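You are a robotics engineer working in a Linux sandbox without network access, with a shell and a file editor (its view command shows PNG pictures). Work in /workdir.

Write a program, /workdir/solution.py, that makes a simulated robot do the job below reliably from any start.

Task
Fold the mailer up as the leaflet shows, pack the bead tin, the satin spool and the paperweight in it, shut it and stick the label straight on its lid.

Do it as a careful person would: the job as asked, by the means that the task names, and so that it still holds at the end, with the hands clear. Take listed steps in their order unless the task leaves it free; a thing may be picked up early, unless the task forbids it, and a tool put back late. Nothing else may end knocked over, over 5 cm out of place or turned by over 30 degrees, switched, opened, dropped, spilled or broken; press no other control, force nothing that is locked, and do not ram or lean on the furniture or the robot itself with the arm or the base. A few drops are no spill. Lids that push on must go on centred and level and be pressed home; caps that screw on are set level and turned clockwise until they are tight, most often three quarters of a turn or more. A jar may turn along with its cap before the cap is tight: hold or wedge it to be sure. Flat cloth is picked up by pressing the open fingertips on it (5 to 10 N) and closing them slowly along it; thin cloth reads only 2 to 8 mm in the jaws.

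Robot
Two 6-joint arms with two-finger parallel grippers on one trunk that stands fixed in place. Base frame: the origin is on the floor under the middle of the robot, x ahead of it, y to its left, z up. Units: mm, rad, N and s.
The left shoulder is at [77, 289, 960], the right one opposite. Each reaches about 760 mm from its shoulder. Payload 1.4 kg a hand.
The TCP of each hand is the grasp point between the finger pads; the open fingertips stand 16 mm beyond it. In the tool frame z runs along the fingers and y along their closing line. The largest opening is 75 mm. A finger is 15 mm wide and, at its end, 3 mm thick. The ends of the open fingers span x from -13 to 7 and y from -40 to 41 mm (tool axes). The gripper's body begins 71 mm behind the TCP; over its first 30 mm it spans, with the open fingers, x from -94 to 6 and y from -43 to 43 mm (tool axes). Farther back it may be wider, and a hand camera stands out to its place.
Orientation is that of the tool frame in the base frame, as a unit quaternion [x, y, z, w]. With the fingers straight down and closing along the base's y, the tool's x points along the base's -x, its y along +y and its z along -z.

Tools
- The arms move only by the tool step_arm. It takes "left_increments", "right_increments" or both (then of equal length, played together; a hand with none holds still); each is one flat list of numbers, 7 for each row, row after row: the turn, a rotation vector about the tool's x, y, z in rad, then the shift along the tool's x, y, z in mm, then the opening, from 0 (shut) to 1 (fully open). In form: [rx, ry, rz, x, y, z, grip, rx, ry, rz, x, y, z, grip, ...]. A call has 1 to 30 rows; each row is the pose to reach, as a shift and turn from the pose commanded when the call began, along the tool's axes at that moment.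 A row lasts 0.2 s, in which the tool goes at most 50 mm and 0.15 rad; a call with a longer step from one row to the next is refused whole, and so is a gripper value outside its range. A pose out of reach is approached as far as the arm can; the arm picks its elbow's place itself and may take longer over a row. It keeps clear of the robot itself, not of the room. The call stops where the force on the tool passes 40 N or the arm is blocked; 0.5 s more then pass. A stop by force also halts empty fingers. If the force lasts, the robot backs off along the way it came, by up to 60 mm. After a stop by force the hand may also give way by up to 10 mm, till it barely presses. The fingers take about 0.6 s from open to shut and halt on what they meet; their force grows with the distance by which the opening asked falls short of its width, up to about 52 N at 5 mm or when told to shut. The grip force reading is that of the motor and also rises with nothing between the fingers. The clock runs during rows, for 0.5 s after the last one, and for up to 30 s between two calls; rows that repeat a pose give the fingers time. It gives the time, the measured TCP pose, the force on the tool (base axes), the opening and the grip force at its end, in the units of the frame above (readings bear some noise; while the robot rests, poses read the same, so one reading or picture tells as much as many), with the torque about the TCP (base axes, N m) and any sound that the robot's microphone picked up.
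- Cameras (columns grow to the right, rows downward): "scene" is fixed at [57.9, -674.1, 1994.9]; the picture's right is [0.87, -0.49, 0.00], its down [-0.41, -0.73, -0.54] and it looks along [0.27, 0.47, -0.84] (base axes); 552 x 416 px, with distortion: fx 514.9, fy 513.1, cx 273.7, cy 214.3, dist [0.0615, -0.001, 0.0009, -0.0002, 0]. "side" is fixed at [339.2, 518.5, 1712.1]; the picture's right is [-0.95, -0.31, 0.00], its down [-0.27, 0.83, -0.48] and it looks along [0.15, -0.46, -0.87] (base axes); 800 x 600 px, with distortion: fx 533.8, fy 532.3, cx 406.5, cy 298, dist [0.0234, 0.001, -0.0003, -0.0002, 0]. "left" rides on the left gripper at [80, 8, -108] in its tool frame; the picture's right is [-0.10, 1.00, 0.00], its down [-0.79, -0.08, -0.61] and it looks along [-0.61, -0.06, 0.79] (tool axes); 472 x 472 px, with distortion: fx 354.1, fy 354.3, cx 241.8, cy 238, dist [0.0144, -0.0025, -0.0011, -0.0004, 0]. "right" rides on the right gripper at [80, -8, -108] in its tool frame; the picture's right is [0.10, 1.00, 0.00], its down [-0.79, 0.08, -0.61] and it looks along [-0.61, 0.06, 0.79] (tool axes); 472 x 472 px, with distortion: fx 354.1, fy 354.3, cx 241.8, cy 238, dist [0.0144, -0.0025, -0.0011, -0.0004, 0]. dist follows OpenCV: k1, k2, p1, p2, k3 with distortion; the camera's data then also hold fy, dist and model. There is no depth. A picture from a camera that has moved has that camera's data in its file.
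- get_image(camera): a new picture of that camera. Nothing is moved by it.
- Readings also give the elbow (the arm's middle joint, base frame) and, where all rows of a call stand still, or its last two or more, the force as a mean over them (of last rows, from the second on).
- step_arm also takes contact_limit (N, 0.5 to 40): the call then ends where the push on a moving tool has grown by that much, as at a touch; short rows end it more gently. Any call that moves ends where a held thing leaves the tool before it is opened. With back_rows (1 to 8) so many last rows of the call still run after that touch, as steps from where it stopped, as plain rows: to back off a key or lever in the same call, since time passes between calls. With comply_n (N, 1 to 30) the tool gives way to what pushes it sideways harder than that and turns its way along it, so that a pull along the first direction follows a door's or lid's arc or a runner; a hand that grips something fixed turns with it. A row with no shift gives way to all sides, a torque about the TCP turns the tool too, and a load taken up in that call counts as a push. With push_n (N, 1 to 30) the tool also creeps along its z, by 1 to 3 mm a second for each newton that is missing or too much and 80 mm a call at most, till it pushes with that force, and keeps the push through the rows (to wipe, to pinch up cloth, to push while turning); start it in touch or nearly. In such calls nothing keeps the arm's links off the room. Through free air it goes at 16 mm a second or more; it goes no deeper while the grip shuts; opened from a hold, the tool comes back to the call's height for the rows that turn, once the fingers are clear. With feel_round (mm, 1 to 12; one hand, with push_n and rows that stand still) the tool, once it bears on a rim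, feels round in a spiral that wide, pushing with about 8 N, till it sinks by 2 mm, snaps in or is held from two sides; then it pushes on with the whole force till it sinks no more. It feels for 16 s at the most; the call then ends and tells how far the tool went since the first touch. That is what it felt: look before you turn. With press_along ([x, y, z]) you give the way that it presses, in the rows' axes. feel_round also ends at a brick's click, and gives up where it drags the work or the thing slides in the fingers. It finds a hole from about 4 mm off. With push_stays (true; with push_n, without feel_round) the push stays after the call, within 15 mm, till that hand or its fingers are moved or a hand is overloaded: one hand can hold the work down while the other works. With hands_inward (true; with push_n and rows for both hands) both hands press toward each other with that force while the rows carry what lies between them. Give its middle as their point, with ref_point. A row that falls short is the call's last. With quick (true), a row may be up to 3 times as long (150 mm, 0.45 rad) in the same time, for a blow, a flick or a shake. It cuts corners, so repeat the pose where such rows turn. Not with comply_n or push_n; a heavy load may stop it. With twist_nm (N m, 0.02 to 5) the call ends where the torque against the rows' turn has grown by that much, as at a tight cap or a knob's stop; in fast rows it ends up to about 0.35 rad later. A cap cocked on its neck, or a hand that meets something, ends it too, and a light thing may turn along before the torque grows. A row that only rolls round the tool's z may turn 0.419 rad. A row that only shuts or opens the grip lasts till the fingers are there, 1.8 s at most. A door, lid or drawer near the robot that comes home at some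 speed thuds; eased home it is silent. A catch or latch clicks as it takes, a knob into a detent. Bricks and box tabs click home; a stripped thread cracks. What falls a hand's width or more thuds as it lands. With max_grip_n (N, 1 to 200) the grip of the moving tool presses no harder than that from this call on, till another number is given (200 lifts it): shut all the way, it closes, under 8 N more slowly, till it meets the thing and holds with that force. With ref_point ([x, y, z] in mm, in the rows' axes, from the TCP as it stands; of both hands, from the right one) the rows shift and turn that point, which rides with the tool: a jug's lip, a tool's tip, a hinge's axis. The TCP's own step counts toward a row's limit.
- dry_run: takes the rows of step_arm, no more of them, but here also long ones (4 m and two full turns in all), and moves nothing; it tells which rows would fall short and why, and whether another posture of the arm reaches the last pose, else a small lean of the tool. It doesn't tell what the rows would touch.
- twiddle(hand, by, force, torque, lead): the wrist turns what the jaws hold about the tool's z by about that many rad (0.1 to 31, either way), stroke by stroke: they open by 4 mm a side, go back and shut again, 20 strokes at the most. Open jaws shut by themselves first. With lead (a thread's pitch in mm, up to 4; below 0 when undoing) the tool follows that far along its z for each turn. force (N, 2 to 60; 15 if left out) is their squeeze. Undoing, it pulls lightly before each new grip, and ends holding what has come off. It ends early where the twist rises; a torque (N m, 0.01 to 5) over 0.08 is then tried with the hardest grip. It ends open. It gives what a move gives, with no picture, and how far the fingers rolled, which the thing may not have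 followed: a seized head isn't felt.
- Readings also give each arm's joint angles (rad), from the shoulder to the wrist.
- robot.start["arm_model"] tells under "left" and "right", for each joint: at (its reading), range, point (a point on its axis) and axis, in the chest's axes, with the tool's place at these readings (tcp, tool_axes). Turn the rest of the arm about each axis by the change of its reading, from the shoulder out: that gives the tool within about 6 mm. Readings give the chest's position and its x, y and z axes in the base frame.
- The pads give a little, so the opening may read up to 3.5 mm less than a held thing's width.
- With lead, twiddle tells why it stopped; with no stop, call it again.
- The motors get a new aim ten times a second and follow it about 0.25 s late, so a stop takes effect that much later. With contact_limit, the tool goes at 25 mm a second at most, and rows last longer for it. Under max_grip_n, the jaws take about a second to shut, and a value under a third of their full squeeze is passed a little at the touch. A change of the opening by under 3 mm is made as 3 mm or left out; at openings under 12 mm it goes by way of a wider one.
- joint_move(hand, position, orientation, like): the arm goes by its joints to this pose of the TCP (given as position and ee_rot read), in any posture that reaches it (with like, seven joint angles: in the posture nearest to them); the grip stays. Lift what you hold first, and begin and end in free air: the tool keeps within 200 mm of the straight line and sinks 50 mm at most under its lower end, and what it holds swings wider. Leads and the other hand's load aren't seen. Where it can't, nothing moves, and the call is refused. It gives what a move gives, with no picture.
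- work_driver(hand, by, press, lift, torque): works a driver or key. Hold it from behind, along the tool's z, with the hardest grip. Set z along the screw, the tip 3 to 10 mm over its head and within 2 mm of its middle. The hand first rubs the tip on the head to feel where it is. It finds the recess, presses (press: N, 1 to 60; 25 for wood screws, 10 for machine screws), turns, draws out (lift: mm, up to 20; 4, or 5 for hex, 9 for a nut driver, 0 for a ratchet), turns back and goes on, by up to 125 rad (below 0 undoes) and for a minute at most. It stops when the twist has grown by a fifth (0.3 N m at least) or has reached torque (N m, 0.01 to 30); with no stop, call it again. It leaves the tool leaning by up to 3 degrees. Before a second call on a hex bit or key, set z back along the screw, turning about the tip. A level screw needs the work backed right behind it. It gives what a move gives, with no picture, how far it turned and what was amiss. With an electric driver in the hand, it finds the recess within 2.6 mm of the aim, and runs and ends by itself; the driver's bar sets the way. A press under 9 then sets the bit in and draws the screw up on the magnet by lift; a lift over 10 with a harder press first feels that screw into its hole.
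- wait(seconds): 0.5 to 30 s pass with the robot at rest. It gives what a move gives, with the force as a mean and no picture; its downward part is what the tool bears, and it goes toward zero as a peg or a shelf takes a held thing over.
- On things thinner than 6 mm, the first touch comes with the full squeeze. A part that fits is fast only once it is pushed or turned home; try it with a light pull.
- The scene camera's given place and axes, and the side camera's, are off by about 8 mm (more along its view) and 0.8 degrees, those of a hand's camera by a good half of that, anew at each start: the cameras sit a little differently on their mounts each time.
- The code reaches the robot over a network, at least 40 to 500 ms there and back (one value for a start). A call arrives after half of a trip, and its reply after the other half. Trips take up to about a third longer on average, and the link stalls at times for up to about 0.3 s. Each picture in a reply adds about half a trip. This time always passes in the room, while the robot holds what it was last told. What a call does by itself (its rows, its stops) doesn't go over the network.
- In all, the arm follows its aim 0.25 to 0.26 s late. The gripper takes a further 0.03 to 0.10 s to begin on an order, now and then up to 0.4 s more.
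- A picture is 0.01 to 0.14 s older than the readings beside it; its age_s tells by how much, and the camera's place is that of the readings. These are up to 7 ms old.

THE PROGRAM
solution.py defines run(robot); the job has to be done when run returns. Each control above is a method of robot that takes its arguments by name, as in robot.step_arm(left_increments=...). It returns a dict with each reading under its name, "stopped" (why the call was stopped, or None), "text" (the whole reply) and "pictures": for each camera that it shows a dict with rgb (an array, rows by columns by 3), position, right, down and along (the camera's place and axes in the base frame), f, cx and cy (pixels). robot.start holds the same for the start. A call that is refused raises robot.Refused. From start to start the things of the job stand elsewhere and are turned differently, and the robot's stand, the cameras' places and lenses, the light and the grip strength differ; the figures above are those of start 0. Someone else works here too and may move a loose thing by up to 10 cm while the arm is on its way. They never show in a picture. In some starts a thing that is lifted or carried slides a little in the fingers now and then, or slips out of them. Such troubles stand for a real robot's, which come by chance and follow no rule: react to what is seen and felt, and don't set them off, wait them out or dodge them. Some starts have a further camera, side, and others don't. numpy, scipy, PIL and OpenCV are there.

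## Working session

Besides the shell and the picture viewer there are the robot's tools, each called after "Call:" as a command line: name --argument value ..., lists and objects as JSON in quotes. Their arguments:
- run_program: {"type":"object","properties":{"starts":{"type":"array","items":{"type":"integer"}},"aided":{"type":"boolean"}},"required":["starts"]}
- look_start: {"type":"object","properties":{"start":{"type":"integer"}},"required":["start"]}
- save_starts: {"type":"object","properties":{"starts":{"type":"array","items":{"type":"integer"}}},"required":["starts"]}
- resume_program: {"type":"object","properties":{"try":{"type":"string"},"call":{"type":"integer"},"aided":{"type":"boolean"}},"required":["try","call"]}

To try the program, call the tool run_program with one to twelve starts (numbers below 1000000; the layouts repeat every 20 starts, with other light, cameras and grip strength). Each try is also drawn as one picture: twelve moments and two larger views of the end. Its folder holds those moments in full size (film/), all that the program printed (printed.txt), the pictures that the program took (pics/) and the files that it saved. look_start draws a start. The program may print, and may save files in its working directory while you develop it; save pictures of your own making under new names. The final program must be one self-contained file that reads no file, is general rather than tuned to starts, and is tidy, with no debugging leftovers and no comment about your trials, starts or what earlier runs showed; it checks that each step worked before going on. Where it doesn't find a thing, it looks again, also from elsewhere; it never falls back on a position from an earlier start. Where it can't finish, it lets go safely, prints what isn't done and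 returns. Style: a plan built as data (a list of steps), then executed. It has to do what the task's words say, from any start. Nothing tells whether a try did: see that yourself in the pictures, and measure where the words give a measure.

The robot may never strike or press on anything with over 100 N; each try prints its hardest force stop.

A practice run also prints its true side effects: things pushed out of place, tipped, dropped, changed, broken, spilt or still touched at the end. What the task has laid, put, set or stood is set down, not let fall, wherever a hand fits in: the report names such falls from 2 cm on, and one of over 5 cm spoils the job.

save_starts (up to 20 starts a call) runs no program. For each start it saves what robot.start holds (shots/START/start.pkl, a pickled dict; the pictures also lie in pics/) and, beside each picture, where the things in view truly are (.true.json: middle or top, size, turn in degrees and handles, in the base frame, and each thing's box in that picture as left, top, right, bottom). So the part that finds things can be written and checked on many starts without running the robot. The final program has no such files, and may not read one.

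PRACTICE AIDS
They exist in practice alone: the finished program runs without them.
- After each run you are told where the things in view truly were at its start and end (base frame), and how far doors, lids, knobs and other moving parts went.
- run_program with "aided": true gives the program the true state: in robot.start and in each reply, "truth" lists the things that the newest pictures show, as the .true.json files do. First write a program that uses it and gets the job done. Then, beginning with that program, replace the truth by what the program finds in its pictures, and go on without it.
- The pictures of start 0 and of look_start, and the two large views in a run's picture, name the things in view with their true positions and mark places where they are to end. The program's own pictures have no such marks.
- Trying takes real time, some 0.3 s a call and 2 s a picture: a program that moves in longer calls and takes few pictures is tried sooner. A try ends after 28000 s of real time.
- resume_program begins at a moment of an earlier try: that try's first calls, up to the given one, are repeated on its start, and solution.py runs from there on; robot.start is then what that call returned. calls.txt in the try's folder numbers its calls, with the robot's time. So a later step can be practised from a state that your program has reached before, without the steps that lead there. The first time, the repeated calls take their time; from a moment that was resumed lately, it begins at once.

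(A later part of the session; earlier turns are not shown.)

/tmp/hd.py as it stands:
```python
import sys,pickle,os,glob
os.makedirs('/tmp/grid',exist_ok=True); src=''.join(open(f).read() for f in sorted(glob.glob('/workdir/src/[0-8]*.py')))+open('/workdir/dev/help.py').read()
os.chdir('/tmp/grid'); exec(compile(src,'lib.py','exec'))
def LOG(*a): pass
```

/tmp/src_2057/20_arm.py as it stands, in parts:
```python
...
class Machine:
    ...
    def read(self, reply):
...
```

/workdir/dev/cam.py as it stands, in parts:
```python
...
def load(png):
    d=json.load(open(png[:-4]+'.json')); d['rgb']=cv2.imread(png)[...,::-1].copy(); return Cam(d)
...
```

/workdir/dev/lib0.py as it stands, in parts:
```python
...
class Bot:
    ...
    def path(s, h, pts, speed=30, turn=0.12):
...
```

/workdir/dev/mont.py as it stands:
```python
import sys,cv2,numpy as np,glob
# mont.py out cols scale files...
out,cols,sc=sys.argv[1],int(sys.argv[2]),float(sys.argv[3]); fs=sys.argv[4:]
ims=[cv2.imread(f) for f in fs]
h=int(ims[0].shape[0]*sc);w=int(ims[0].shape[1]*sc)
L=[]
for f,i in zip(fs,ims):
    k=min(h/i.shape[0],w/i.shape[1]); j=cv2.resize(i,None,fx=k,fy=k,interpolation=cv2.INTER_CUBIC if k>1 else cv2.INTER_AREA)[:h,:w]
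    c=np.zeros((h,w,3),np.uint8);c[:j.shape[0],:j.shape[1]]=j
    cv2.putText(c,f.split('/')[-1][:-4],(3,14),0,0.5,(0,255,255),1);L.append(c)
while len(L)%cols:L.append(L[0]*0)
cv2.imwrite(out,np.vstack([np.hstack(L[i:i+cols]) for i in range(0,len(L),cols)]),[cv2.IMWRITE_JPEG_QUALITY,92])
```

View /tmp/a.png

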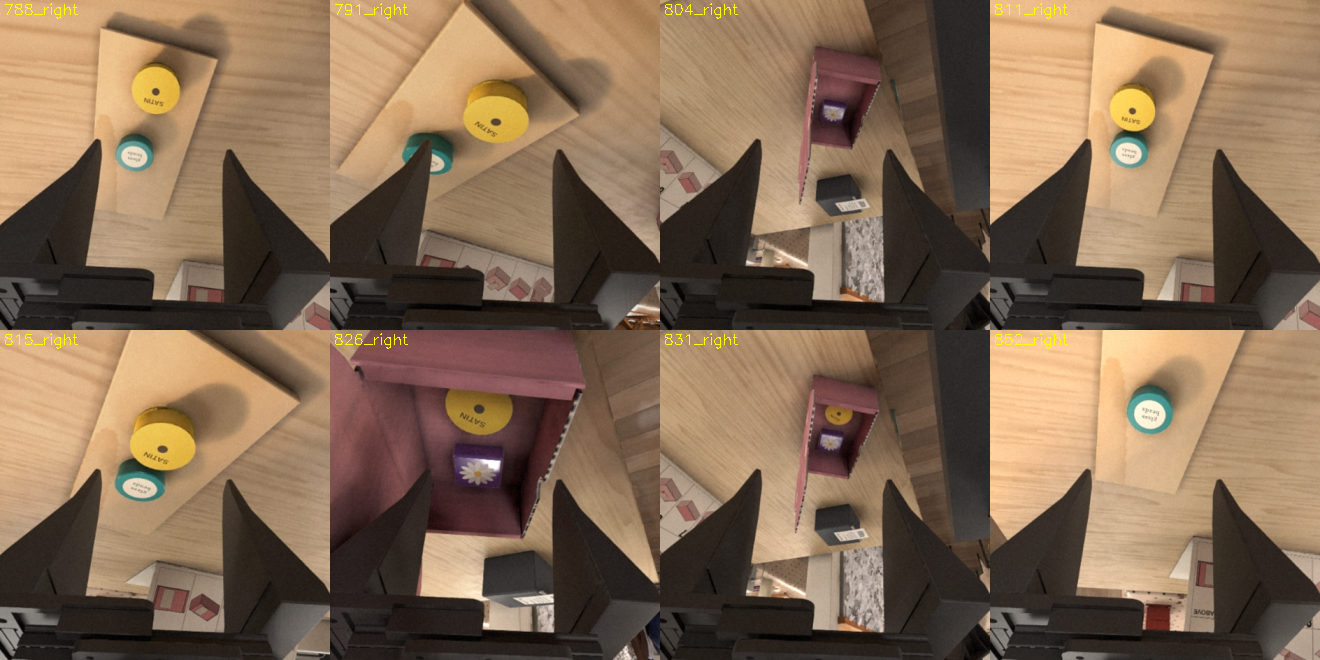

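View /tmp/b.png

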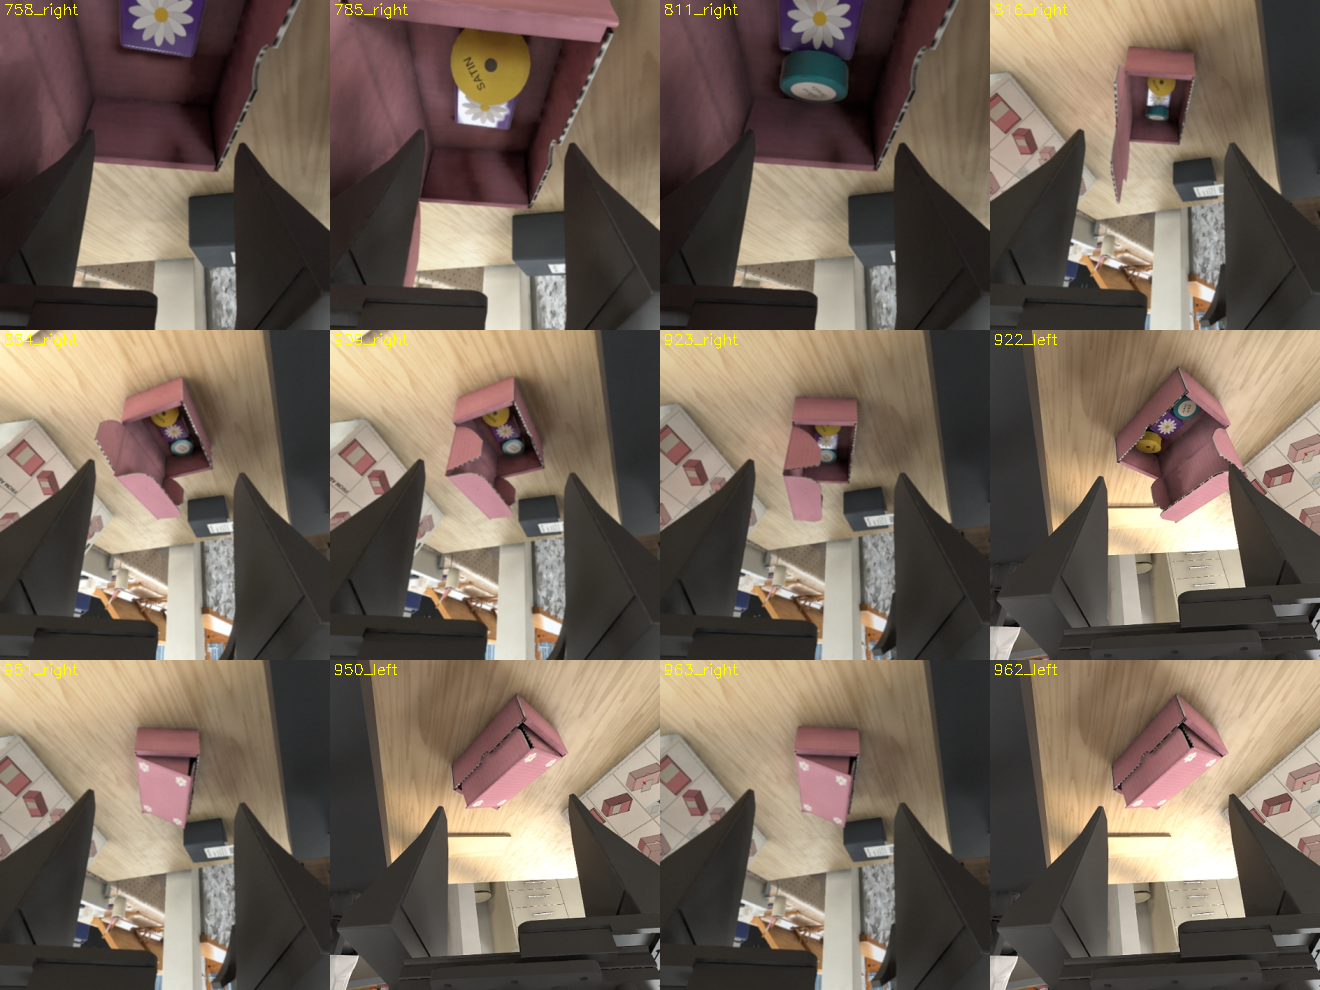

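```bash
cd /workdir; export OMP_NUM_THREADS=1 OPENBLAS_NUM_THREADS=1; cat > /tmp/h.py <<'E'
exec(open('/tmp/hd.py').read())
import json
for d in sorted(glob.glob('/workdir/runs/107_start*')):
    for f in sorted(glob.glob(d+'/pics/*_right.json'), key=lambda f:int(os.path.basename(f).split('_')[0])):
        n=int(os.path.basename(f).split('_')[0])
        if n<600: continue
        c=json.load(open(f))
        if not (880<c['position'][2]<935 and c['position'][1]<-50): continue
        im=cv2.imread(f[:-5]+'.png'); hsv=cv2.cvtColor(im,cv2.COLOR_BGR2HSV)
        m=np.uint8((hsv[...,0]>20)&(hsv[...,0]<35)&(hsv[...,1]>165)&(hsv[...,2]>60)); m=cv2.morphologyEx(m,cv2.MORPH_CLOSE,np.ones((5,5)))
        k,l,s,ce=cv2.connectedComponentsWithStats(m)
        if k<2: continue
        i=1+s[1:,4].argmax()
        if s[i,4]<3000 or abs(ce[i][0]-240)>50 or abs(ce[i][1]-160)>60: continue
        print(d[-3:],n,c['position'],np.round(c['along'],2),'w',s[i,2],'h',s[i,3],'bottom',s[i,1]+s[i,3],'c',ce[i].round())
E
python3 /tmp/h.py; for d in runs/106_start1{00,02,03,12,13,15,18,19}; do echo $d; grep -A12 -E "solid satin" $d/log.txt | grep -E " (at|grip|up|down) |packed" | cut -c1-130; done; grep -h -i "in box\|items" runs/106_start1{00,02,03,12}/log.txt | head -12
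```

```text
200 791 [281.1, -336.6, 899.7] [ 0.7  0.5 -0.5] w 91 h 69 bottom 204 c [237. 169.]
200 815 [293.7, -322.3, 900.4] [ 0.8  0.3 -0.5] w 90 h 69 bottom 201 c [232. 166.]
202 786 [511.3, -344.4, 909.2] [-0.3  0.8 -0.6] w 95 h 98 bottom 188 c [237. 139.]
202 797 [282.3, -53.7, 923.2] [ 0.3  0.8 -0.5] w 91 h 63 bottom 136 c [219. 106.]
203 754 [235.7, -362.2, 907.8] [ 0.3  0.7 -0.6] w 94 h 71 bottom 196 c [244. 160.]
204 701 [236.2, -304.6, 903.8] [ 0.4  0.7 -0.6] w 93 h 94 bottom 190 c [240. 147.]
205 790 [299.5, -382.3, 906.0] [ 0.4  0.7 -0.6] w 88 h 89 bottom 185 c [235. 142.]
206 776 [280.0, -422.6, 903.5] [ 0.3  0.8 -0.6] w 93 h 94 bottom 195 c [244. 146.]
206 787 [303.6, -57.8, 924.7] [ 0.3  0.8 -0.6] w 97 h 61 bottom 140 c [230. 111.]
207 784 [248.7, -314.2, 907.9] [ 0.3  0.7 -0.6] w 93 h 92 bottom 196 c [236. 155.]
208 818 [220.2, -281.9, 903.6] [ 0.3  0.8 -0.6] w 87 h 87 bottom 199 c [238. 154.]
208 829 [305.7, -51.0, 923.3] [ 0.3  0.8 -0.6] w 90 h 69 bottom 147 c [231. 111.]
209 757 [243.7, -134.7, 902.6] [ 0.8  0.3 -0.5] w 96 h 97 bottom 191 c [245. 142.]
209 793 [281.2, -191.5, 901.2] [ 0.6  0.7 -0.5] w 96 h 97 bottom 190 c [243. 141.]
210 739 [225.2, -422.0, 904.2] [ 0.4  0.8 -0.5] w 90 h 89 bottom 196 c [235. 151.]
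210 750 [291.1, -56.8, 922.3] [ 0.3  0.8 -0.5] w 90 h 64 bottom 149 c [223. 117.]
211 774 [215.3, -367.8, 905.5] [ 0.4  0.7 -0.6] w 98 h 95 bottom 184 c [255. 130.]
211 785 [279.6, -50.5, 925.6] [ 0.3  0.8 -0.6] w 108 h 82 bottom 149 c [228. 109.]
runs/106_start100
672 at r at[188.9 -266.  14.7] err[1. -0.1 0.3] felt[0.4 0.4 -1.2] op74.6 | M356,65,741 -28 t0 
673 grip r at[189.7 -265.1  14.5] err[1.8 0.8 0. ] felt[0.1 0.1 -0.6] op48.3 | M356,65,741 -28 t0 
674 up r at[187.7 -267.4  84.3] err[-0.2 -1.5 -0.2] felt[-0.1 0.1 0.3] op48.3 | M356,65,741 -28 t0 
677 down r at[-1.3 -33.4  8.4] err[0.6 -0.8 4.5] felt[0.1 1.4 -2.8] op48.3 | M356,65,741 -28 t0 
  packed satin spool 0.52 ('err', array([-3.3, -3.3]), np.float64(-27.0))
runs/106_start102
885 at r at[221.4 -198.6  15.3] err[0.9 1.7 0.4] felt[0.3 -0. -0.5] op74.5 | M363,53,741 -27 t0 
886 grip r at[222.9 -198.4  15. ] err[2.4 2. 0.1] felt[-0.1 -0.2 -0.1] op48.7 | M363,53,741 -27 t0 
887 up r at[219.3 -201.1  83.4] err[-1.2 -0.7 -1.5] felt[0.2 0. 0. ] op48.7 | M363,53,741 -27 t0 
890 down r at[-2.7 -32.8  9.7] err[-1.2 0.6 3.5] felt[0.2 0.8 -2. ] op48.7 | M363,53,741 -27 t0 
  packed satin spool 0.59 ('err', array([1.3, 1.8]), np.float64(-10.0))
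runs/106_start103
696 at r at[ 76.1 -309.7  14.2] err[0.2 -1.2 0.2] felt[0.2 0.3 -1. ] op74.5 | M367,66,741 -27 t0 
697 grip r at[ 75.8 -310.4  13.2] err[-0. -1.8 -0.9] felt[-0.4 -0.1 1.9] op48.9 | M367,66,741 -27 t0 
698 up r at[ 77. -309.5  83.8] err[1.1 -1. -0.3] felt[-0.1 0.4 -0.8] op48.9 | M367,66,741 -27 t0 
701 down r at[-2.3 -32.8  6.9] err[-0.2 -1.3 1.2] felt[0.1 0.2 -0.2] op48.9 | M367,66,741 -27 t0 
  packed satin spool 0.57 ('err', array([-2.5,  1.6]), np.float64(-13.0))
runs/106_start112
878 at r at[316.1 -224.7  15.6] err[-0.2 -1.4 2. ] felt[-0.1 0.  0.4] op74.6 | M362,63,741 -29 t0 
879 grip r at[314.9 -223.8  11.9] err[-1.4 -0.6 -1.8] felt[-0.1 -0.3 1.1] op48.5 | M362,63,741 -29 t0 
880 up r at[315.7 -224.6  82.3] err[-0.6 -1.3 -1.4] felt[-0.1 -0.2 0.7] op48.5 | M362,63,741 -29 t0 
884 down r at[-2.4 -33.6  7.7] err[-1. -1.1 3. ] felt[0.1 0.7 -1.2] op48.5 | M362,63,741 -29 t0 
  packed satin spool 0.57 ('err', array([-1.8,  0.9]), np.float64(-25.0))
runs/106_start113
788 at r at[167.1 -175.3  16.8] err[1.3 2. 0. ] felt[0.1 -0.1 -0.3] op75.0 | M358,42,741 -35 t0 
789 grip r at[167.6 -175.8  15.9] err[1.8 1.5 -0.9] felt[-0.2 -0.3 0.6] op48.6 | M358,42,741 -35 t0 
790 up r at[166.3 -179.4  84.9] err[0.5 -2.1 -1.9] felt[-0.2 0.  0.9] op48.6 | M358,42,741 -35 t0 
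793 down r at[-2.4 -32.8  9.6] err[-0.2 0.4 3.1] felt[0.1 0.6 -1.5] op48.6 | M358,42,741 -35 t0 
  packed satin spool 0.55 ('err', array([0., 0.]), np.float64(-17.0))
runs/106_start115
736 at r at[182.1 -379.4  15.6] err[-1. -0.9 0.5] felt[-0.1 -0.  0.6] op75.0 | M355,83,741 -28 t0 
737 grip r at[183.3 -380.2  15. ] err[0.2 -1.6 -0.1] felt[-0.3 0.2 0.9] op49.0 | M355,83,741 -28 t0 
738 up r at[182.1 -380.6  84.3] err[-1. -2. -0.7] felt[0.1 0.3 0.2] op49.0 | M355,83,741 -28 t0 
741 down r at[-2.4 -34.4  8.5] err[-1.6 -2.7 3.6] felt[0.2 1.1 -1.6] op49.0 | M355,83,741 -28 t0 
  packed satin spool 0.54 ('err', array([-1.,  1.]), np.float64(-17.0))
runs/106_start118
671 at r at[164.5 -328.8  15. ] err[-0.6 -0.1 0.3] felt[0.3 0. -0.4] op75.0 | M351,79,741 -28 t0 
672 grip r at[165.8 -328.2  14.6] err[0.6 0.4 -0.1] felt[0.1 -0. -0.2] op48.8 | M351,79,741 -28 t0 
673 up r at[164. -329.1  85.3] err[-1.2 -0.4 0.6] felt[0.5 0.4 -1.4] op48.8 | M351,79,741 -28 t0 
676 down r at[-2.7 -33.4  7.9] err[-1.4 -0.1 2.3] felt[0.1 0.7 -1.4] op48.8 | M351,79,741 -28 t0 
  packed satin spool 0.52 ('err', array([1.2, 1.4]), np.float64(-18.0))
runs/106_start119
689 at r at[ 39.8 -216.2  15.4] err[0.8 -0.1 -0.1] felt[0.  0.2 -0.4] op74.7 | M361,85,741 -29 t0 
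690 grip r at[ 40.5 -213.7  15.4] err[1.5 2.4 -0.1] felt[-0.2 -0.5 0.8] op48.5 | M361,85,741 -29 t0 
691 up r at[ 38.7 -217.4  84.2] err[-0.2 -1.3 -1.3] felt[-0.2 -0.  0.7] op48.5 | M361,85,741 -29 t0 
694 down r at[-2.6 -34.6  7.1] err[-0.9 -0.6 2.6] felt[0.2 0.2 -0.4] op48.5 | M361,85,741 -29 t0 
  packed satin spool 0.46 ('err', array([0.6, 1.3]), np.float64(-8.0))
  items [('bead tin', array([ 267.2, -249.8,   18. ]), -98.0, 0), ('satin spool', array([ 181.7, -271.6,   18. ]), -98.0, 0), ('paperweight', array([-2.8, 38.2, 12. ]), -27.0, 0), ('label', array([-74.4, 313.1,  75. ]), -93.0, 0)]
  items [('bead tin', array([ 267.1, -250.1,   18. ]), -98.0, 0), ('satin spool', array([ -4.8, -36.3,  12. ]), -62.0, 0), ('paperweight', array([-2.8, 38. , 12. ]), -27.0, 0), ('label', array([-74.5, 312.9,  75. ]), -93.0, 0)]
  items [('bead tin', array([-2. , 34.1, 30. ]), -104.0, 0), ('satin spool', array([ -3.5, -35.7,  12. ]), -62.0, 0), ('paperweight', array([-2.1, 38.6, 12. ]), -27.0, 0), ('label', array([-76. , 312.9,  75. ]), -93.0, 0)]
  label at {'centre': [434.0, 377.0, 815.0], 'size': [60.0, 90.0, 0.0], 'yaw': -93.0, 'tilt': 0, 'foot_top_z': [814.0, 816.0]} in box [-67.  275.6  75. ] 21.0
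  label shut {'centre': [439.0, 377.0, 826.0], 'size': [60.0, 90.0, 0.0], 'yaw': -93.0, 'tilt': 0, 'foot_top_z': [815.0, 838.0]} in box [-62.4 277.6  86. ] 21.0
  label up {'centre': [446.0, 376.0, 888.0], 'size': [60.0, 90.0, 0.0], 'yaw': -93.0, 'tilt': 53, 'foot_top_z': [852.0, 923.0]} in box [-55.6 279.6 148. ] 21.0
  label over {'centre': [400.0, 90.0, 855.0], 'size': [60.0, 90.0, 0.0], 'yaw': -114.0, 'tilt': 53, 'foot_top_z': [819.0, 890.0]} in box [ 18.7  -0.4 115. ] 0.0
  label lay {'centre': [389.0, 94.0, 819.0], 'size': [60.0, 90.0, 0.0], 'yaw': -114.0, 'tilt': 3, 'foot_top_z': [806.0, 832.0]} in box [ 7.1 -1.2 79. ] 0.0
  label pin {'centre': [387.0, 95.0, 818.0], 'size': [60.0, 90.0, 0.0], 'yaw': -114.0, 'tilt': 1, 'foot_top_z': [806.0, 830.0]} in box [ 4.8 -1.1 78. ] 0.0
  label out {'centre': [382.0, 97.0, 806.0], 'size': [60.0, 90.0, 0.0], 'yaw': -114.0, 'tilt': 0, 'foot_top_z': [805.0, 807.0]} in box [-0.6 -1.4 66. ] 0.0
  label end {'centre': [382.0, 97.0, 804.0], 'size': [60.0, 90.0, 0.0], 'yaw': -114.0, 'tilt': 3, 'foot_top_z': [802.0, 806.0]} in box [ 0.8 -2.3 64. ] -0.5
  items [('bead tin', array([ 130.1, -200.3,   18. ]), 67.0, 0), ('paperweight', array([-2.9, 32.8, 12. ]), 63.0, 0), ('label', array([-221.2,  382.8,   75. ]), -86.0, 0)]
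```

```bash
cd /workdir; for s in 205 207 210; do echo $s; tail -75 runs/107_start$s/calls.txt | awk '{printf "%s:%s:%s ",$1,$2,substr($4,1,5)}'; echo; ls runs/107_start$s/pics | grep left.png | sort -n | tail -8 | tr '\n' ' '; echo; done; for d in runs/106_start1{00,02,03,12}; do echo $d; grep -A22 -E "## lay the label" $d/log.txt | cut -c1-150; done
```

```text
205
898:2634.9:step_ 899:2636.4:step_ 900:2639.1:step_ 901:2641.1:step_ 902:2642.9:step_ 903:2644.7:step_ 904:2646.2:step_ 905:2647.5:step_ 906:2649.8:step_ 907:2652.7:step_ 908:2656.3:step_ 909:2658.1:step_ 910:2659.5:wait 911:2660.9:wait 912:2661.3:get_i 913:2661.9:get_i 914:2662.4:get_i 915:2663.0:get_i 916:2672.0:step_ 917:2673.7:step_ 918:2676.0:step_ 919:2677.9:step_ 920:2680.6:step_ 921:2684.5:step_ 922:2686.2:step_ 923:2687.7:wait 924:2689.1:wait 925:2689.5:get_i 926:2690.0:get_i 927:2690.6:get_i 928:2691.1:get_i 929:2707.7:step_ 930:2709.2:wait 931:2710.6:wait 932:2711.0:get_i 933:2716.2:step_ 934:2720.5:step_ 935:2722.4:step_ 936:2724.1:step_ 937:2726.6:step_ 938:2732.1:step_ 939:2736.4:step_ 940:2738.8:step_ 941:2744.8:step_ 942:2749.9:step_ 943:2751.6:step_ 944:2753.7:step_ 945:2758.6:step_ 946:2765.6:step_ 947:2768.1:step_ 948:2772.0:step_ 949:2773.5:wait 950:2775.0:wait 951:2775.3:get_i 952:2775.9:get_i 953:2776.4:get_i 954:2777.0:get_i 955:2792.2:step_ 956:2793.9:step_ 957:2796.2:step_ 958:2798.9:step_ 959:2800.8:step_ 960:2802.4:step_ 961:2804.7:step_ 962:2807.4:step_ 963:2809.3:step_ 964:2810.9:step_ 965:2813.2:step_ 966:2815.9:step_ 967:2819.8:step_ 968:2821.3:wait 969:2821.7:get_i 970:2822.2:get_i 971:2822.8:get_i 972:2823.3:get_i 
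897_left.png 922_left.png 937_left.png 962_left.png 975_left.png 982_left.png 1001_left.png 1019_left.png 
207
885:2338.0:step_ 886:2339.6:step_ 887:2342.1:step_ 888:2345.9:step_ 889:2347.4:step_ 890:2348.7:wait 891:2348.8:get_i 892:2349.1:get_i 893:2349.3:get_i 894:2349.6:get_i 895:2366.9:step_ 896:2368.2:wait 897:2368.3:get_i 898:2373.3:step_ 899:2377.4:step_ 900:2379.1:step_ 901:2380.5:step_ 902:2381.7:step_ 903:2383.3:step_ 904:2385.2:step_ 905:2386.1:joint 906:2393.2:step_ 907:2395.7:step_ 908:2397.2:step_ 909:2399.1:step_ 910:2403.4:step_ 911:2404.7:wait 912:2404.8:get_i 913:2405.1:get_i 914:2405.3:get_i 915:2405.6:get_i 916:2422.5:step_ 917:2423.8:wait 918:2425.0:wait 919:2426.3:wait 920:2426.5:get_i 921:2431.4:step_ 922:2435.5:step_ 923:2437.2:step_ 924:2438.7:step_ 925:2441.0:step_ 926:2446.2:step_ 927:2451.2:step_ 928:2453.6:step_ 929:2459.3:step_ 930:2464.2:step_ 931:2465.7:step_ 932:2467.5:step_ 933:2472.2:step_ 934:2477.9:step_ 935:2480.3:step_ 936:2484.4:step_ 937:2485.7:wait 938:2485.8:get_i 939:2486.1:get_i 940:2486.3:get_i 941:2486.6:get_i 942:2504.0:step_ 943:2505.5:step_ 944:2507.5:step_ 945:2510.0:step_ 946:2511.7:step_ 947:2513.2:step_ 948:2515.2:step_ 949:2517.7:step_ 950:2519.4:step_ 951:2520.9:step_ 952:2523.0:step_ 953:2525.5:step_ 954:2529.3:step_ 955:2530.6:wait 956:2530.8:get_i 957:2531.0:get_i 958:2531.3:get_i 959:2531.6:get_i 
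907_left.png 931_left.png 943_left.png 949_left.png 964_left.png 972_left.png 990_left.png 1008_left.png 
210
932:2560.4:get_i 933:2576.9:step_ 934:2580.8:step_ 935:2582.6:step_ 936:2584.2:step_ 937:2586.4:step_ 938:2590.1:step_ 939:2592.7:step_ 940:2596.5:step_ 941:2601.2:step_ 942:2602.6:wait 943:2602.9:get_i 944:2603.4:get_i 945:2603.9:get_i 946:2604.4:get_i 947:2622.4:step_ 948:2626.3:step_ 949:2628.1:step_ 950:2629.7:step_ 951:2631.9:step_ 952:2635.6:step_ 953:2638.2:step_ 954:2642.1:step_ 955:2646.8:step_ 956:2648.2:wait 957:2649.6:wait 958:2651.0:wait 959:2652.4:wait 960:2652.8:get_i 961:2653.2:get_i 962:2653.7:get_i 963:2654.2:get_i 964:2671.4:step_ 965:2672.8:wait 966:2673.1:get_i 967:2678.3:step_ 968:2682.5:step_ 969:2684.3:step_ 970:2686.0:step_ 971:2688.5:step_ 972:2693.9:step_ 973:2696.8:step_ 974:2699.2:step_ 975:2705.1:step_ 976:2710.8:step_ 977:2712.5:step_ 978:2714.6:step_ 979:2719.4:step_ 980:2725.4:step_ 981:2728.2:step_ 982:2734.6:step_ 983:2736.0:wait 984:2736.3:get_i 985:2736.8:get_i 986:2737.3:get_i 987:2737.8:get_i 988:2754.6:step_ 989:2756.3:step_ 990:2758.5:step_ 991:2761.1:step_ 992:2763.2:step_ 993:2764.8:step_ 994:2767.1:step_ 995:2769.8:step_ 996:2771.6:step_ 997:2773.3:step_ 998:2775.5:step_ 999:2778.2:step_ 1000:2782.3:step_ 1001:2783.7:wait 1002:2785.1:wait 1003:2785.4:get_i 1004:2785.9:get_i 1005:2786.3:get_i 1006:2786.8:get_i 
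953_left.png 968_left.png 982_left.png 996_left.png 1013_left.png 1019_left.png 1037_left.png 1056_left.png 
runs/106_start100
## lay the label on the lid 0 call 858
  best_key 8.9 left [-90.8 265.6  84.7] [ 0.4 -0.9 -0.  -0.7 -0.3 -0.7  0.6  0.2 -0.7]
  option [385. 100.] -25 8.9
  best_key 0.5 left [-104.8  248.4  212.5] [-0.9 -0.4 -0.2 -0.4  0.9  0.   0.2  0.1 -1. ]
  solid label 1.0 [438. 377. 815.] -3.7 ('err', array([-2.2, -0.5]), np.float64(0.3))
  best_key 8.9 left [-90.9 265.6  84.7] [ 0.4 -0.9 -0.  -0.7 -0.3 -0.7  0.6  0.2 -0.7]
865 at l at[-90.6 266.6 83.9] err[0.6 1.4 -0.2] felt[-1.1 -0.3 1. ] op56.0 | M384,97,741 -24 t0 
  label at {'centre': [434.0, 377.0, 815.0], 'size': [60.0, 90.0, 0.0], 'yaw': -93.0, 'tilt': 0, 'foot_top_z': [814.0, 816.0]} in box [-67.  275.6  75
867 shut l at[-89.8 267.9 84.5] err[1.4 2.7 0.4] felt[-1.7 -0.6 1.4] op0.3 | M384,97,741 -24 t0 
  label shut {'centre': [439.0, 377.0, 826.0], 'size': [60.0, 90.0, 0.0], 'yaw': -93.0, 'tilt': 0, 'foot_top_z': [815.0, 838.0]} in box [-62.4 277.6  
  held [-21.8   1.8   9.5] [-23.7  -0.    9.7] [ 0.7 -0.  -0.7]
869 up l at[-72.8 273. 168.5] err[-0.3 0.5 -0.6] felt[-0.  0.1 0.2] op0.3 | M384,97,741 -24 t0 
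  label up {'centre': [446.0, 376.0, 888.0], 'size': [60.0, 90.0, 0.0], 'yaw': -93.0, 'tilt': 53, 'foot_top_z': [852.0, 923.0]} in box [-55.6 279.6 14
872 over l at[ 3.2  1.7 135.6] err[1.3 1.7 -0.4] felt[-1.7 0.2 1.6] op0.3 | M384,97,741 -24 t0 
  label over {'centre': [400.0, 90.0, 855.0], 'size': [60.0, 90.0, 0.0], 'yaw': -114.0, 'tilt': 53, 'foot_top_z': [819.0, 890.0]} in box [ 18.7  -0.4 
874 lay l at[-20.2 -0.7 78.9] err[4.7 1. 3.7] felt[-1.7 0.3 0.7] op0.3 | M384,97,741 -24 t0 lid=85.6 tuckflap=93.8
  label lay {'centre': [389.0, 94.0, 819.0], 'size': [60.0, 90.0, 0.0], 'yaw': -114.0, 'tilt': 3, 'foot_top_z': [806.0, 832.0]} in box [ 7.1 -1.2 79. 
  best_key 4.1 right [18.  -0.  68.2] [-0.6  0.6  0.5  0.7  0.7  0.  -0.4  0.4 -0.9]
880 pin r at[19.1 -0.1 71.4] err[1.1 -0.1 3.2] felt[-0.1 0.5 -8.7] op30.4 | M384,97,741 -24 t0 lid=87.4
  label pin {'centre': [387.0, 95.0, 818.0], 'size': [60.0, 90.0, 0.0], 'yaw': -114.0, 'tilt': 1, 'foot_top_z': [806.0, 830.0]} in box [ 4.8 -1.1 78. 
882 out l at[-64.6 -0.8 86.9] err[0.3 1. -0.3] felt[-0.4 0.  0.5] op14.4 | M384,97,741 -24 t0 lid=89.2
  label out {'centre': [382.0, 97.0, 806.0], 'size': [60.0, 90.0, 0.0], 'yaw': -114.0, 'tilt': 0, 'foot_top_z': [805.0, 807.0]} in box [-0.6 -1.4 66. 
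  state fw=88 bw=91 lid=82 tuck=88 Lfe=90 Lbe=90 Low=90 Lwt=90 Liw=90 Llidwg=72 Rfe=90 Rbe=90 Row=90 Rwt=90 Riw=90 Rlidwg=50
runs/106_start102
## lay the label on the lid 0 call 1074
  best_key 7.9 left [-232.2  339.8   83.5] [ 0.5 -0.9 -0.  -0.6 -0.3 -0.8  0.7  0.4 -0.7]
  option [385. 100.] -25 7.9
  best_key 0.5 left [-240.   328.4  196.3] [-0.9 -0.4 -0.2 -0.4  0.9  0.   0.2  0.1 -1. ]
  solid label 1.0 [341. 511. 815.] 3.4 ('err', array([-2.9, -0.3]), np.float64(0.4))
  best_key 7.9 left [-232.3  339.9   83.5] [ 0.5 -0.9 -0.  -0.6 -0.3 -0.8  0.7  0.4 -0.7]
1081 at l at[-232.1 340.2  84.1] err[0.3 -0.8 -0.7] felt[-1.3 -0.6 1.1] op55.6 | M385,87,741 -24 t0 
  label at {'centre': [341.0, 496.0, 815.0], 'size': [60.0, 90.0, 0.0], 'yaw': -86.0, 'tilt': 0, 'foot_top_z': [814.0, 816.0]} in box [-208.   353.2  
1083 shut l at[-234.5 342.5  88.5] err[-2.1 1.5 3.7] felt[2.4 0.7 -2.5] op0.2 | M385,87,741 -24 t0 
  label shut {'centre': [350.0, 500.0, 825.0], 'size': [60.0, 90.0, 0.0], 'yaw': -85.0, 'tilt': 0, 'foot_top_z': [815.0, 835.0]} in box [-201.4  360.5
  held [-25.5   3.3  13.5] [-24.8   0.    8.5] [ 0.8  0.  -0.7]
1085 up l at[-214.9 350.2 169.8] err[-0.1 -0.4 -0.1] felt[-0.3 0.2 0.5] op0.2 | M385,87,741 -24 t0 
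  label up {'centre': [361.0, 498.0, 885.0], 'size': [60.0, 90.0, 0.0], 'yaw': -86.0, 'tilt': 47, 'foot_top_z': [853.0, 917.0]} in box [-190.6  363.2 
1088 over l at[-5.3 -0.8 129. ] err[-0.3 -0.8 -1.4] felt[-3.6 1.  2.7] op0.2 | M385,87,741 -24 t0 
  label over {'centre': [403.0, 78.0, 842.0], 'size': [60.0, 90.0, 0.0], 'yaw': -115.0, 'tilt': 47, 'foot_top_z': [810.0, 874.0]} in box [ 19.8  -2.7 
1090 lay l at[-21.  0.1 79.1] err[3.5 -0.7 4. ] felt[-2.3 0.6 1.5] op0.2 | M385,87,741 -24 t0 
  label lay {'centre': [398.0, 82.0, 814.0], 'size': [60.0, 90.0, 0.0], 'yaw': -115.0, 'tilt': 2, 'foot_top_z': [804.0, 824.0]} in box [13.6 -1.1 74. 
  best_key 1.8 right [18.   0.  66.8] [-0.7  0.7  0.3  0.7  0.7  0.  -0.2  0.2 -1. ]
1096 pin r at[19.5 1.7 68.3] err[1.5 1.7 1.6] felt[0.  0.2 -8.6] op30.2 | M385,87,741 -24 t0 
  label pin {'centre': [398.0, 82.0, 814.0], 'size': [60.0, 90.0, 0.0], 'yaw': -115.0, 'tilt': 2, 'foot_top_z': [804.0, 824.0]} in box [13.6 -1.1 74. 
1098 out l at[-64.8  0.5 86.7] err[-0.3 -0.3 -0.4] felt[-0.8 0.2 0.6] op14.3 | M385,87,741 -24 t0 
  label out {'centre': [394.0, 83.0, 805.0], 'size': [60.0, 90.0, 0.0], 'yaw': -115.0, 'tilt': 3, 'foot_top_z': [803.0, 807.0]} in box [ 9.6 -1.8 65. 
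  state fw=88 bw=90 lid=88 tuck=83 Lfe=90 Lbe=90 Low=90 Lwt=90 Liw=90 Llidwg=66 Rfe=90 Rbe=90 Row=90 Rwt=90 Riw=90 Rlidwg=37
runs/106_start103
## lay the label on the lid 0 call 884
  best_key 7.9 left [-164.8  329.2   83.5] [ 0.  -1.  -0.  -0.7 -0.  -0.8  0.8  0.  -0.7]
  option [385. 100.] -25 7.9
  best_key 0.5 left [-162.8  311.6  199.2] [-0.9 -0.4 -0.2 -0.4  0.9  0.   0.2  0.1 -1. ]
  solid label 1.0 [397.7 455.3 815. ] -24.2 ('err', array([ 0.9, -2.1]), np.float64(-0.2))
  best_key 7.9 left [-164.5  329.    83.5] [ 0.  -1.  -0.  -0.7 -0.  -0.8  0.8  0.  -0.7]
892 at l at[-163.1 329.2  84.2] err[0.6 0.2 0.4] felt[-1.2 -0.4 0.6] op56.0 | M390,97,741 -24 t0 
  label at {'centre': [397.0, 457.0, 815.0], 'size': [60.0, 90.0, 0.0], 'yaw': -113.0, 'tilt': 0, 'foot_top_z': [814.0, 816.0]} in box [-141.4  331.1 
894 shut l at[-161.3 328.3  87.7] err[2.4 -0.8 3.9] felt[-0.2 0.9 -0.5] op0.1 | M390,97,741 -24 t0 
  label shut {'centre': [407.0, 451.0, 825.0], 'size': [60.0, 90.0, 0.0], 'yaw': -114.0, 'tilt': 0, 'foot_top_z': [815.0, 835.0]} in box [-129.8  329.
  held [-21.6  -0.8  12.7] [-24.8   0.    8.5] [ 0.8 -0.  -0.7]
896 up l at[-143.4 329.8 167.9] err[0.3 0.3 -0.9] felt[-0.1 0.1 -0.1] op0.1 | M390,97,741 -24 t0 
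  label up {'centre': [416.0, 450.0, 884.0], 'size': [60.0, 90.0, 0.0], 'yaw': -113.0, 'tilt': 46, 'foot_top_z': [852.0, 916.0]} in box [-121.2  332.6
899 over l at[-5.  0.4 129.7] err[-0.1 0.4 -0.6] felt[-2.1 0.5 1.8] op0.1 | M390,97,741 -24 t0 
  label over {'centre': [407.0, 91.0, 844.0], 'size': [60.0, 90.0, 0.0], 'yaw': -114.0, 'tilt': 47, 'foot_top_z': [811.0, 876.0]} in box [ 18.5   1.8 
901 lay l at[-20.5 -1.  80.1] err[4.3 -0.6 5.8] felt[-0.4 0. -1.1] op0.1 | M390,97,741 -24 t0 lid=89.0 tuckflap=90.7
  label lay {'centre': [401.0, 93.0, 816.0], 'size': [60.0, 90.0, 0.0], 'yaw': -114.0, 'tilt': 0, 'foot_top_z': [806.0, 826.0]} in box [12.2  1.1 76. 
  best_key 3.2 right [18.  -0.  66.8] [-0.  -1.  -0.3 -1.   0.   0.   0.   0.3 -1. ]
907 pin r at[21.1 -0.8 69.1] err[3.1 -0.8 2.4] felt[-0.1 0.5 -9.2] op30.0 | M390,97,741 -24 t0 
  label pin {'centre': [401.0, 93.0, 816.0], 'size': [60.0, 90.0, 0.0], 'yaw': -114.0, 'tilt': 0, 'foot_top_z': [806.0, 825.0]} in box [12.2  1.1 76. 
909 out l at[-64.3 -0.4 86. ] err[0.4 -0.1 -0.3] felt[-0.7 0.2 0.3] op14.1 | M390,97,741 -24 t0 
  label out {'centre': [397.0, 94.0, 806.0], 'size': [60.0, 90.0, 0.0], 'yaw': -114.0, 'tilt': 1, 'foot_top_z': [805.0, 806.0]} in box [ 8.2  0.4 66. 
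  off aim right [ -2.7   9.  -13.1   8.1  -0.7  -6.1]
runs/106_start112
## lay the label on the lid 0 call 1062
  best_key 8.6 left [-184.1  276.6   82.3] [ 0.4 -0.9  0.1 -0.5 -0.3 -0.8  0.8  0.3 -0.5]
  option [385. 100.] -25 8.6
  best_key 0.5 left [-188.1  269.6  204.4] [-0.9 -0.4 -0.2 -0.4  0.9  0.   0.2  0.1 -1. ]
  solid label 0.96 [369.6 429.6 815. ] 10.8 ('err', array([ 1.6, -0.1]), np.float64(-0.2))
  best_key 8.6 left [-183.8  276.2   82.3] [ 0.4 -0.9  0.1 -0.5 -0.3 -0.8  0.8  0.3 -0.5]
1069 at l at[-183.8 277.3  83.7] err[0.3 0.1 0.6] felt[-0.8 0.7 1.3] op56.1 | M394,89,741 -26 t0 
  label at {'centre': [375.0, 423.0, 815.0], 'size': [60.0, 90.0, 0.0], 'yaw': -80.0, 'tilt': 0, 'foot_top_z': [814.0, 816.0]} in box [-164.5  290.7  
1071 shut l at[-183.1 279.4  84. ] err[1. 2.3 0.9] felt[-2.1 -0.4 1.3] op0.3 | M394,89,741 -26 t0 
  label shut {'centre': [377.0, 423.0, 824.0], 'size': [60.0, 90.0, 0.0], 'yaw': -80.0, 'tilt': 0, 'foot_top_z': [815.0, 832.0]} in box [-162.7  291.6
  held [-23.4   2.2   9. ] [-25.8  -0.    7.3] [ 0.8 -0.3 -0.5]
1073 up l at[-166.8 289.3 167.5] err[1.2 0.4 -0.6] felt[-2.5 -0.5 1.5] op0.3 | M394,89,741 -26 t0 
  label up {'centre': [390.0, 426.0, 889.0], 'size': [60.0, 90.0, 0.0], 'yaw': -80.0, 'tilt': 40, 'foot_top_z': [861.0, 917.0]} in box [-152.4  300.1 
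1076 over l at[-10.7  0.6 123.8] err[0.4 0.6 -0. ] felt[0.2 0.1 0.1] op0.3 | M394,89,741 -26 t0 
  label over {'centre': [401.0, 85.0, 843.0], 'size': [60.0, 90.0, 0.0], 'yaw': -116.0, 'tilt': 41, 'foot_top_z': [815.0, 872.0]} in box [  8.6  -0.8 
1078 lay l at[-25.2 -0.8 74.2] err[0.9 -0.2 1.7] felt[1.4 -0.6 -0.9] op0.3 | M394,89,741 -26 t0 lid=90.3 tuckflap=89.3
  label lay {'centre': [392.0, 87.0, 813.0], 'size': [60.0, 90.0, 0.0], 'yaw': -117.0, 'tilt': 1, 'foot_top_z': [804.0, 822.0]} in box [-0.4 -3.  73. 
  best_key 1.7 right [18.  -0.  66.8] [-0.7 -0.7 -0.3 -0.7  0.7  0.   0.2  0.2 -1. ]
1084 pin r at[15.4 -0.6 68.5] err[-2.6 -0.6 1.7] felt[0.3 0.5 -9. ] op30.4 | M394,89,741 -26 t0 
  label pin {'centre': [392.0, 87.0, 813.0], 'size': [60.0, 90.0, 0.0], 'yaw': -117.0, 'tilt': 1, 'foot_top_z': [804.0, 822.0]} in box [-0.4 -3.  73. 
1086 out l at[-64.9 -1.3 86.4] err[1.3 -0.7 1.9] felt[-0.2 0.5 0.9] op14.2 | M394,89,741 -26 t0 lid=91.3
  label out {'centre': [389.0, 89.0, 804.0], 'size': [60.0, 90.0, 0.0], 'yaw': -117.0, 'tilt': 3, 'foot_top_z': [803.0, 806.0]} in box [-3.9 -2.5 64. 
  state fw=88 bw=91 lid=85 tuck=84 Lfe=90 Lbe=90 Low=90 Lwt=90 Liw=90 Llidwg=105 Rfe=90 Rbe=90 Row=90 Rwt=90 Riw=90 Rlidwg=47
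```

```bash
cd /workdir; A=runs/107_start205/pics; B=runs/107_start207/pics; C=runs/107_start210/pics; ls $C | grep left.png | sort -n | tail -14 | tr '\n' ' '; tail -150 runs/107_start210/calls.txt | head -76 | awk '{printf "%s:%s:%s ",$1,$2,substr($4,1,5)}'; python3 dev/mont.py /tmp/a.png 4 0.75 $A/975_left.png $A/982_left.png $A/1001_left.png $A/1002_right.png $B/943_left.png $B/949_left.png $B/964_left.png $B/972_left.png $(ls $C/*_left.png | sort -t/ -k4 -n | tail -10 | head -8)
```

```text
873_left.png 887_left.png 913_left.png 926_left.png 933_left.png 947_left.png 953_left.png 968_left.png 982_left.png 996_left.png 1013_left.png 1019_left.png 1037_left.png 1056_left.png 857:2366.2:step_ 858:2367.6:wait 859:2369.0:wait 860:2369.3:get_i 861:2369.8:get_i 862:2370.3:get_i 863:2370.8:get_i 864:2387.9:step_ 865:2389.5:step_ 866:2391.7:step_ 867:2393.5:step_ 868:2396.2:step_ 869:2400.1:step_ 870:2401.8:step_ 871:2403.2:wait 872:2404.8:wait 873:2405.1:get_i 874:2405.6:get_i 875:2406.1:get_i 876:2406.6:get_i 877:2424.2:step_ 878:2425.6:wait 879:2427.0:wait 880:2427.3:get_i 881:2432.5:step_ 882:2437.1:step_ 883:2439.0:step_ 884:2440.6:step_ 885:2442.2:step_ 886:2444.1:step_ 887:2446.1:step_ 888:2447.1:joint 889:2450.9:step_ 890:2452.5:step_ 891:2454.6:step_ 892:2459.2:step_ 893:2460.6:wait 894:2460.9:get_i 895:2461.5:get_i 896:2461.9:get_i 897:2462.4:get_i 898:2477.9:step_ 899:2479.4:wait 900:2479.7:get_i 901:2484.9:step_ 902:2489.3:step_ 903:2491.1:step_ 904:2492.8:step_ 905:2494.0:step_ 906:2495.9:step_ 907:2497.9:step_ 908:2498.9:joint 909:2502.8:step_ 910:2504.4:step_ 911:2506.4:step_ 912:2511.1:step_ 913:2512.7:wait 914:2514.1:wait 915:2514.4:get_i 916:2514.9:get_i 917:2515.4:get_i 918:2515.9:get_i 919:2532.9:step_ 920:2536.8:step_ 921:2538.6:step_ 922:2540.2:step_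 923:2542.4:step_ 924:2546.1:step_ 925:2548.7:step_ 926:2552.5:step_ 927:2557.2:step_ 928:2558.6:wait 929:2558.9:get_i 930:2559.4:get_i 931:2559.9:get_i 932:2560.4:get_i 
```

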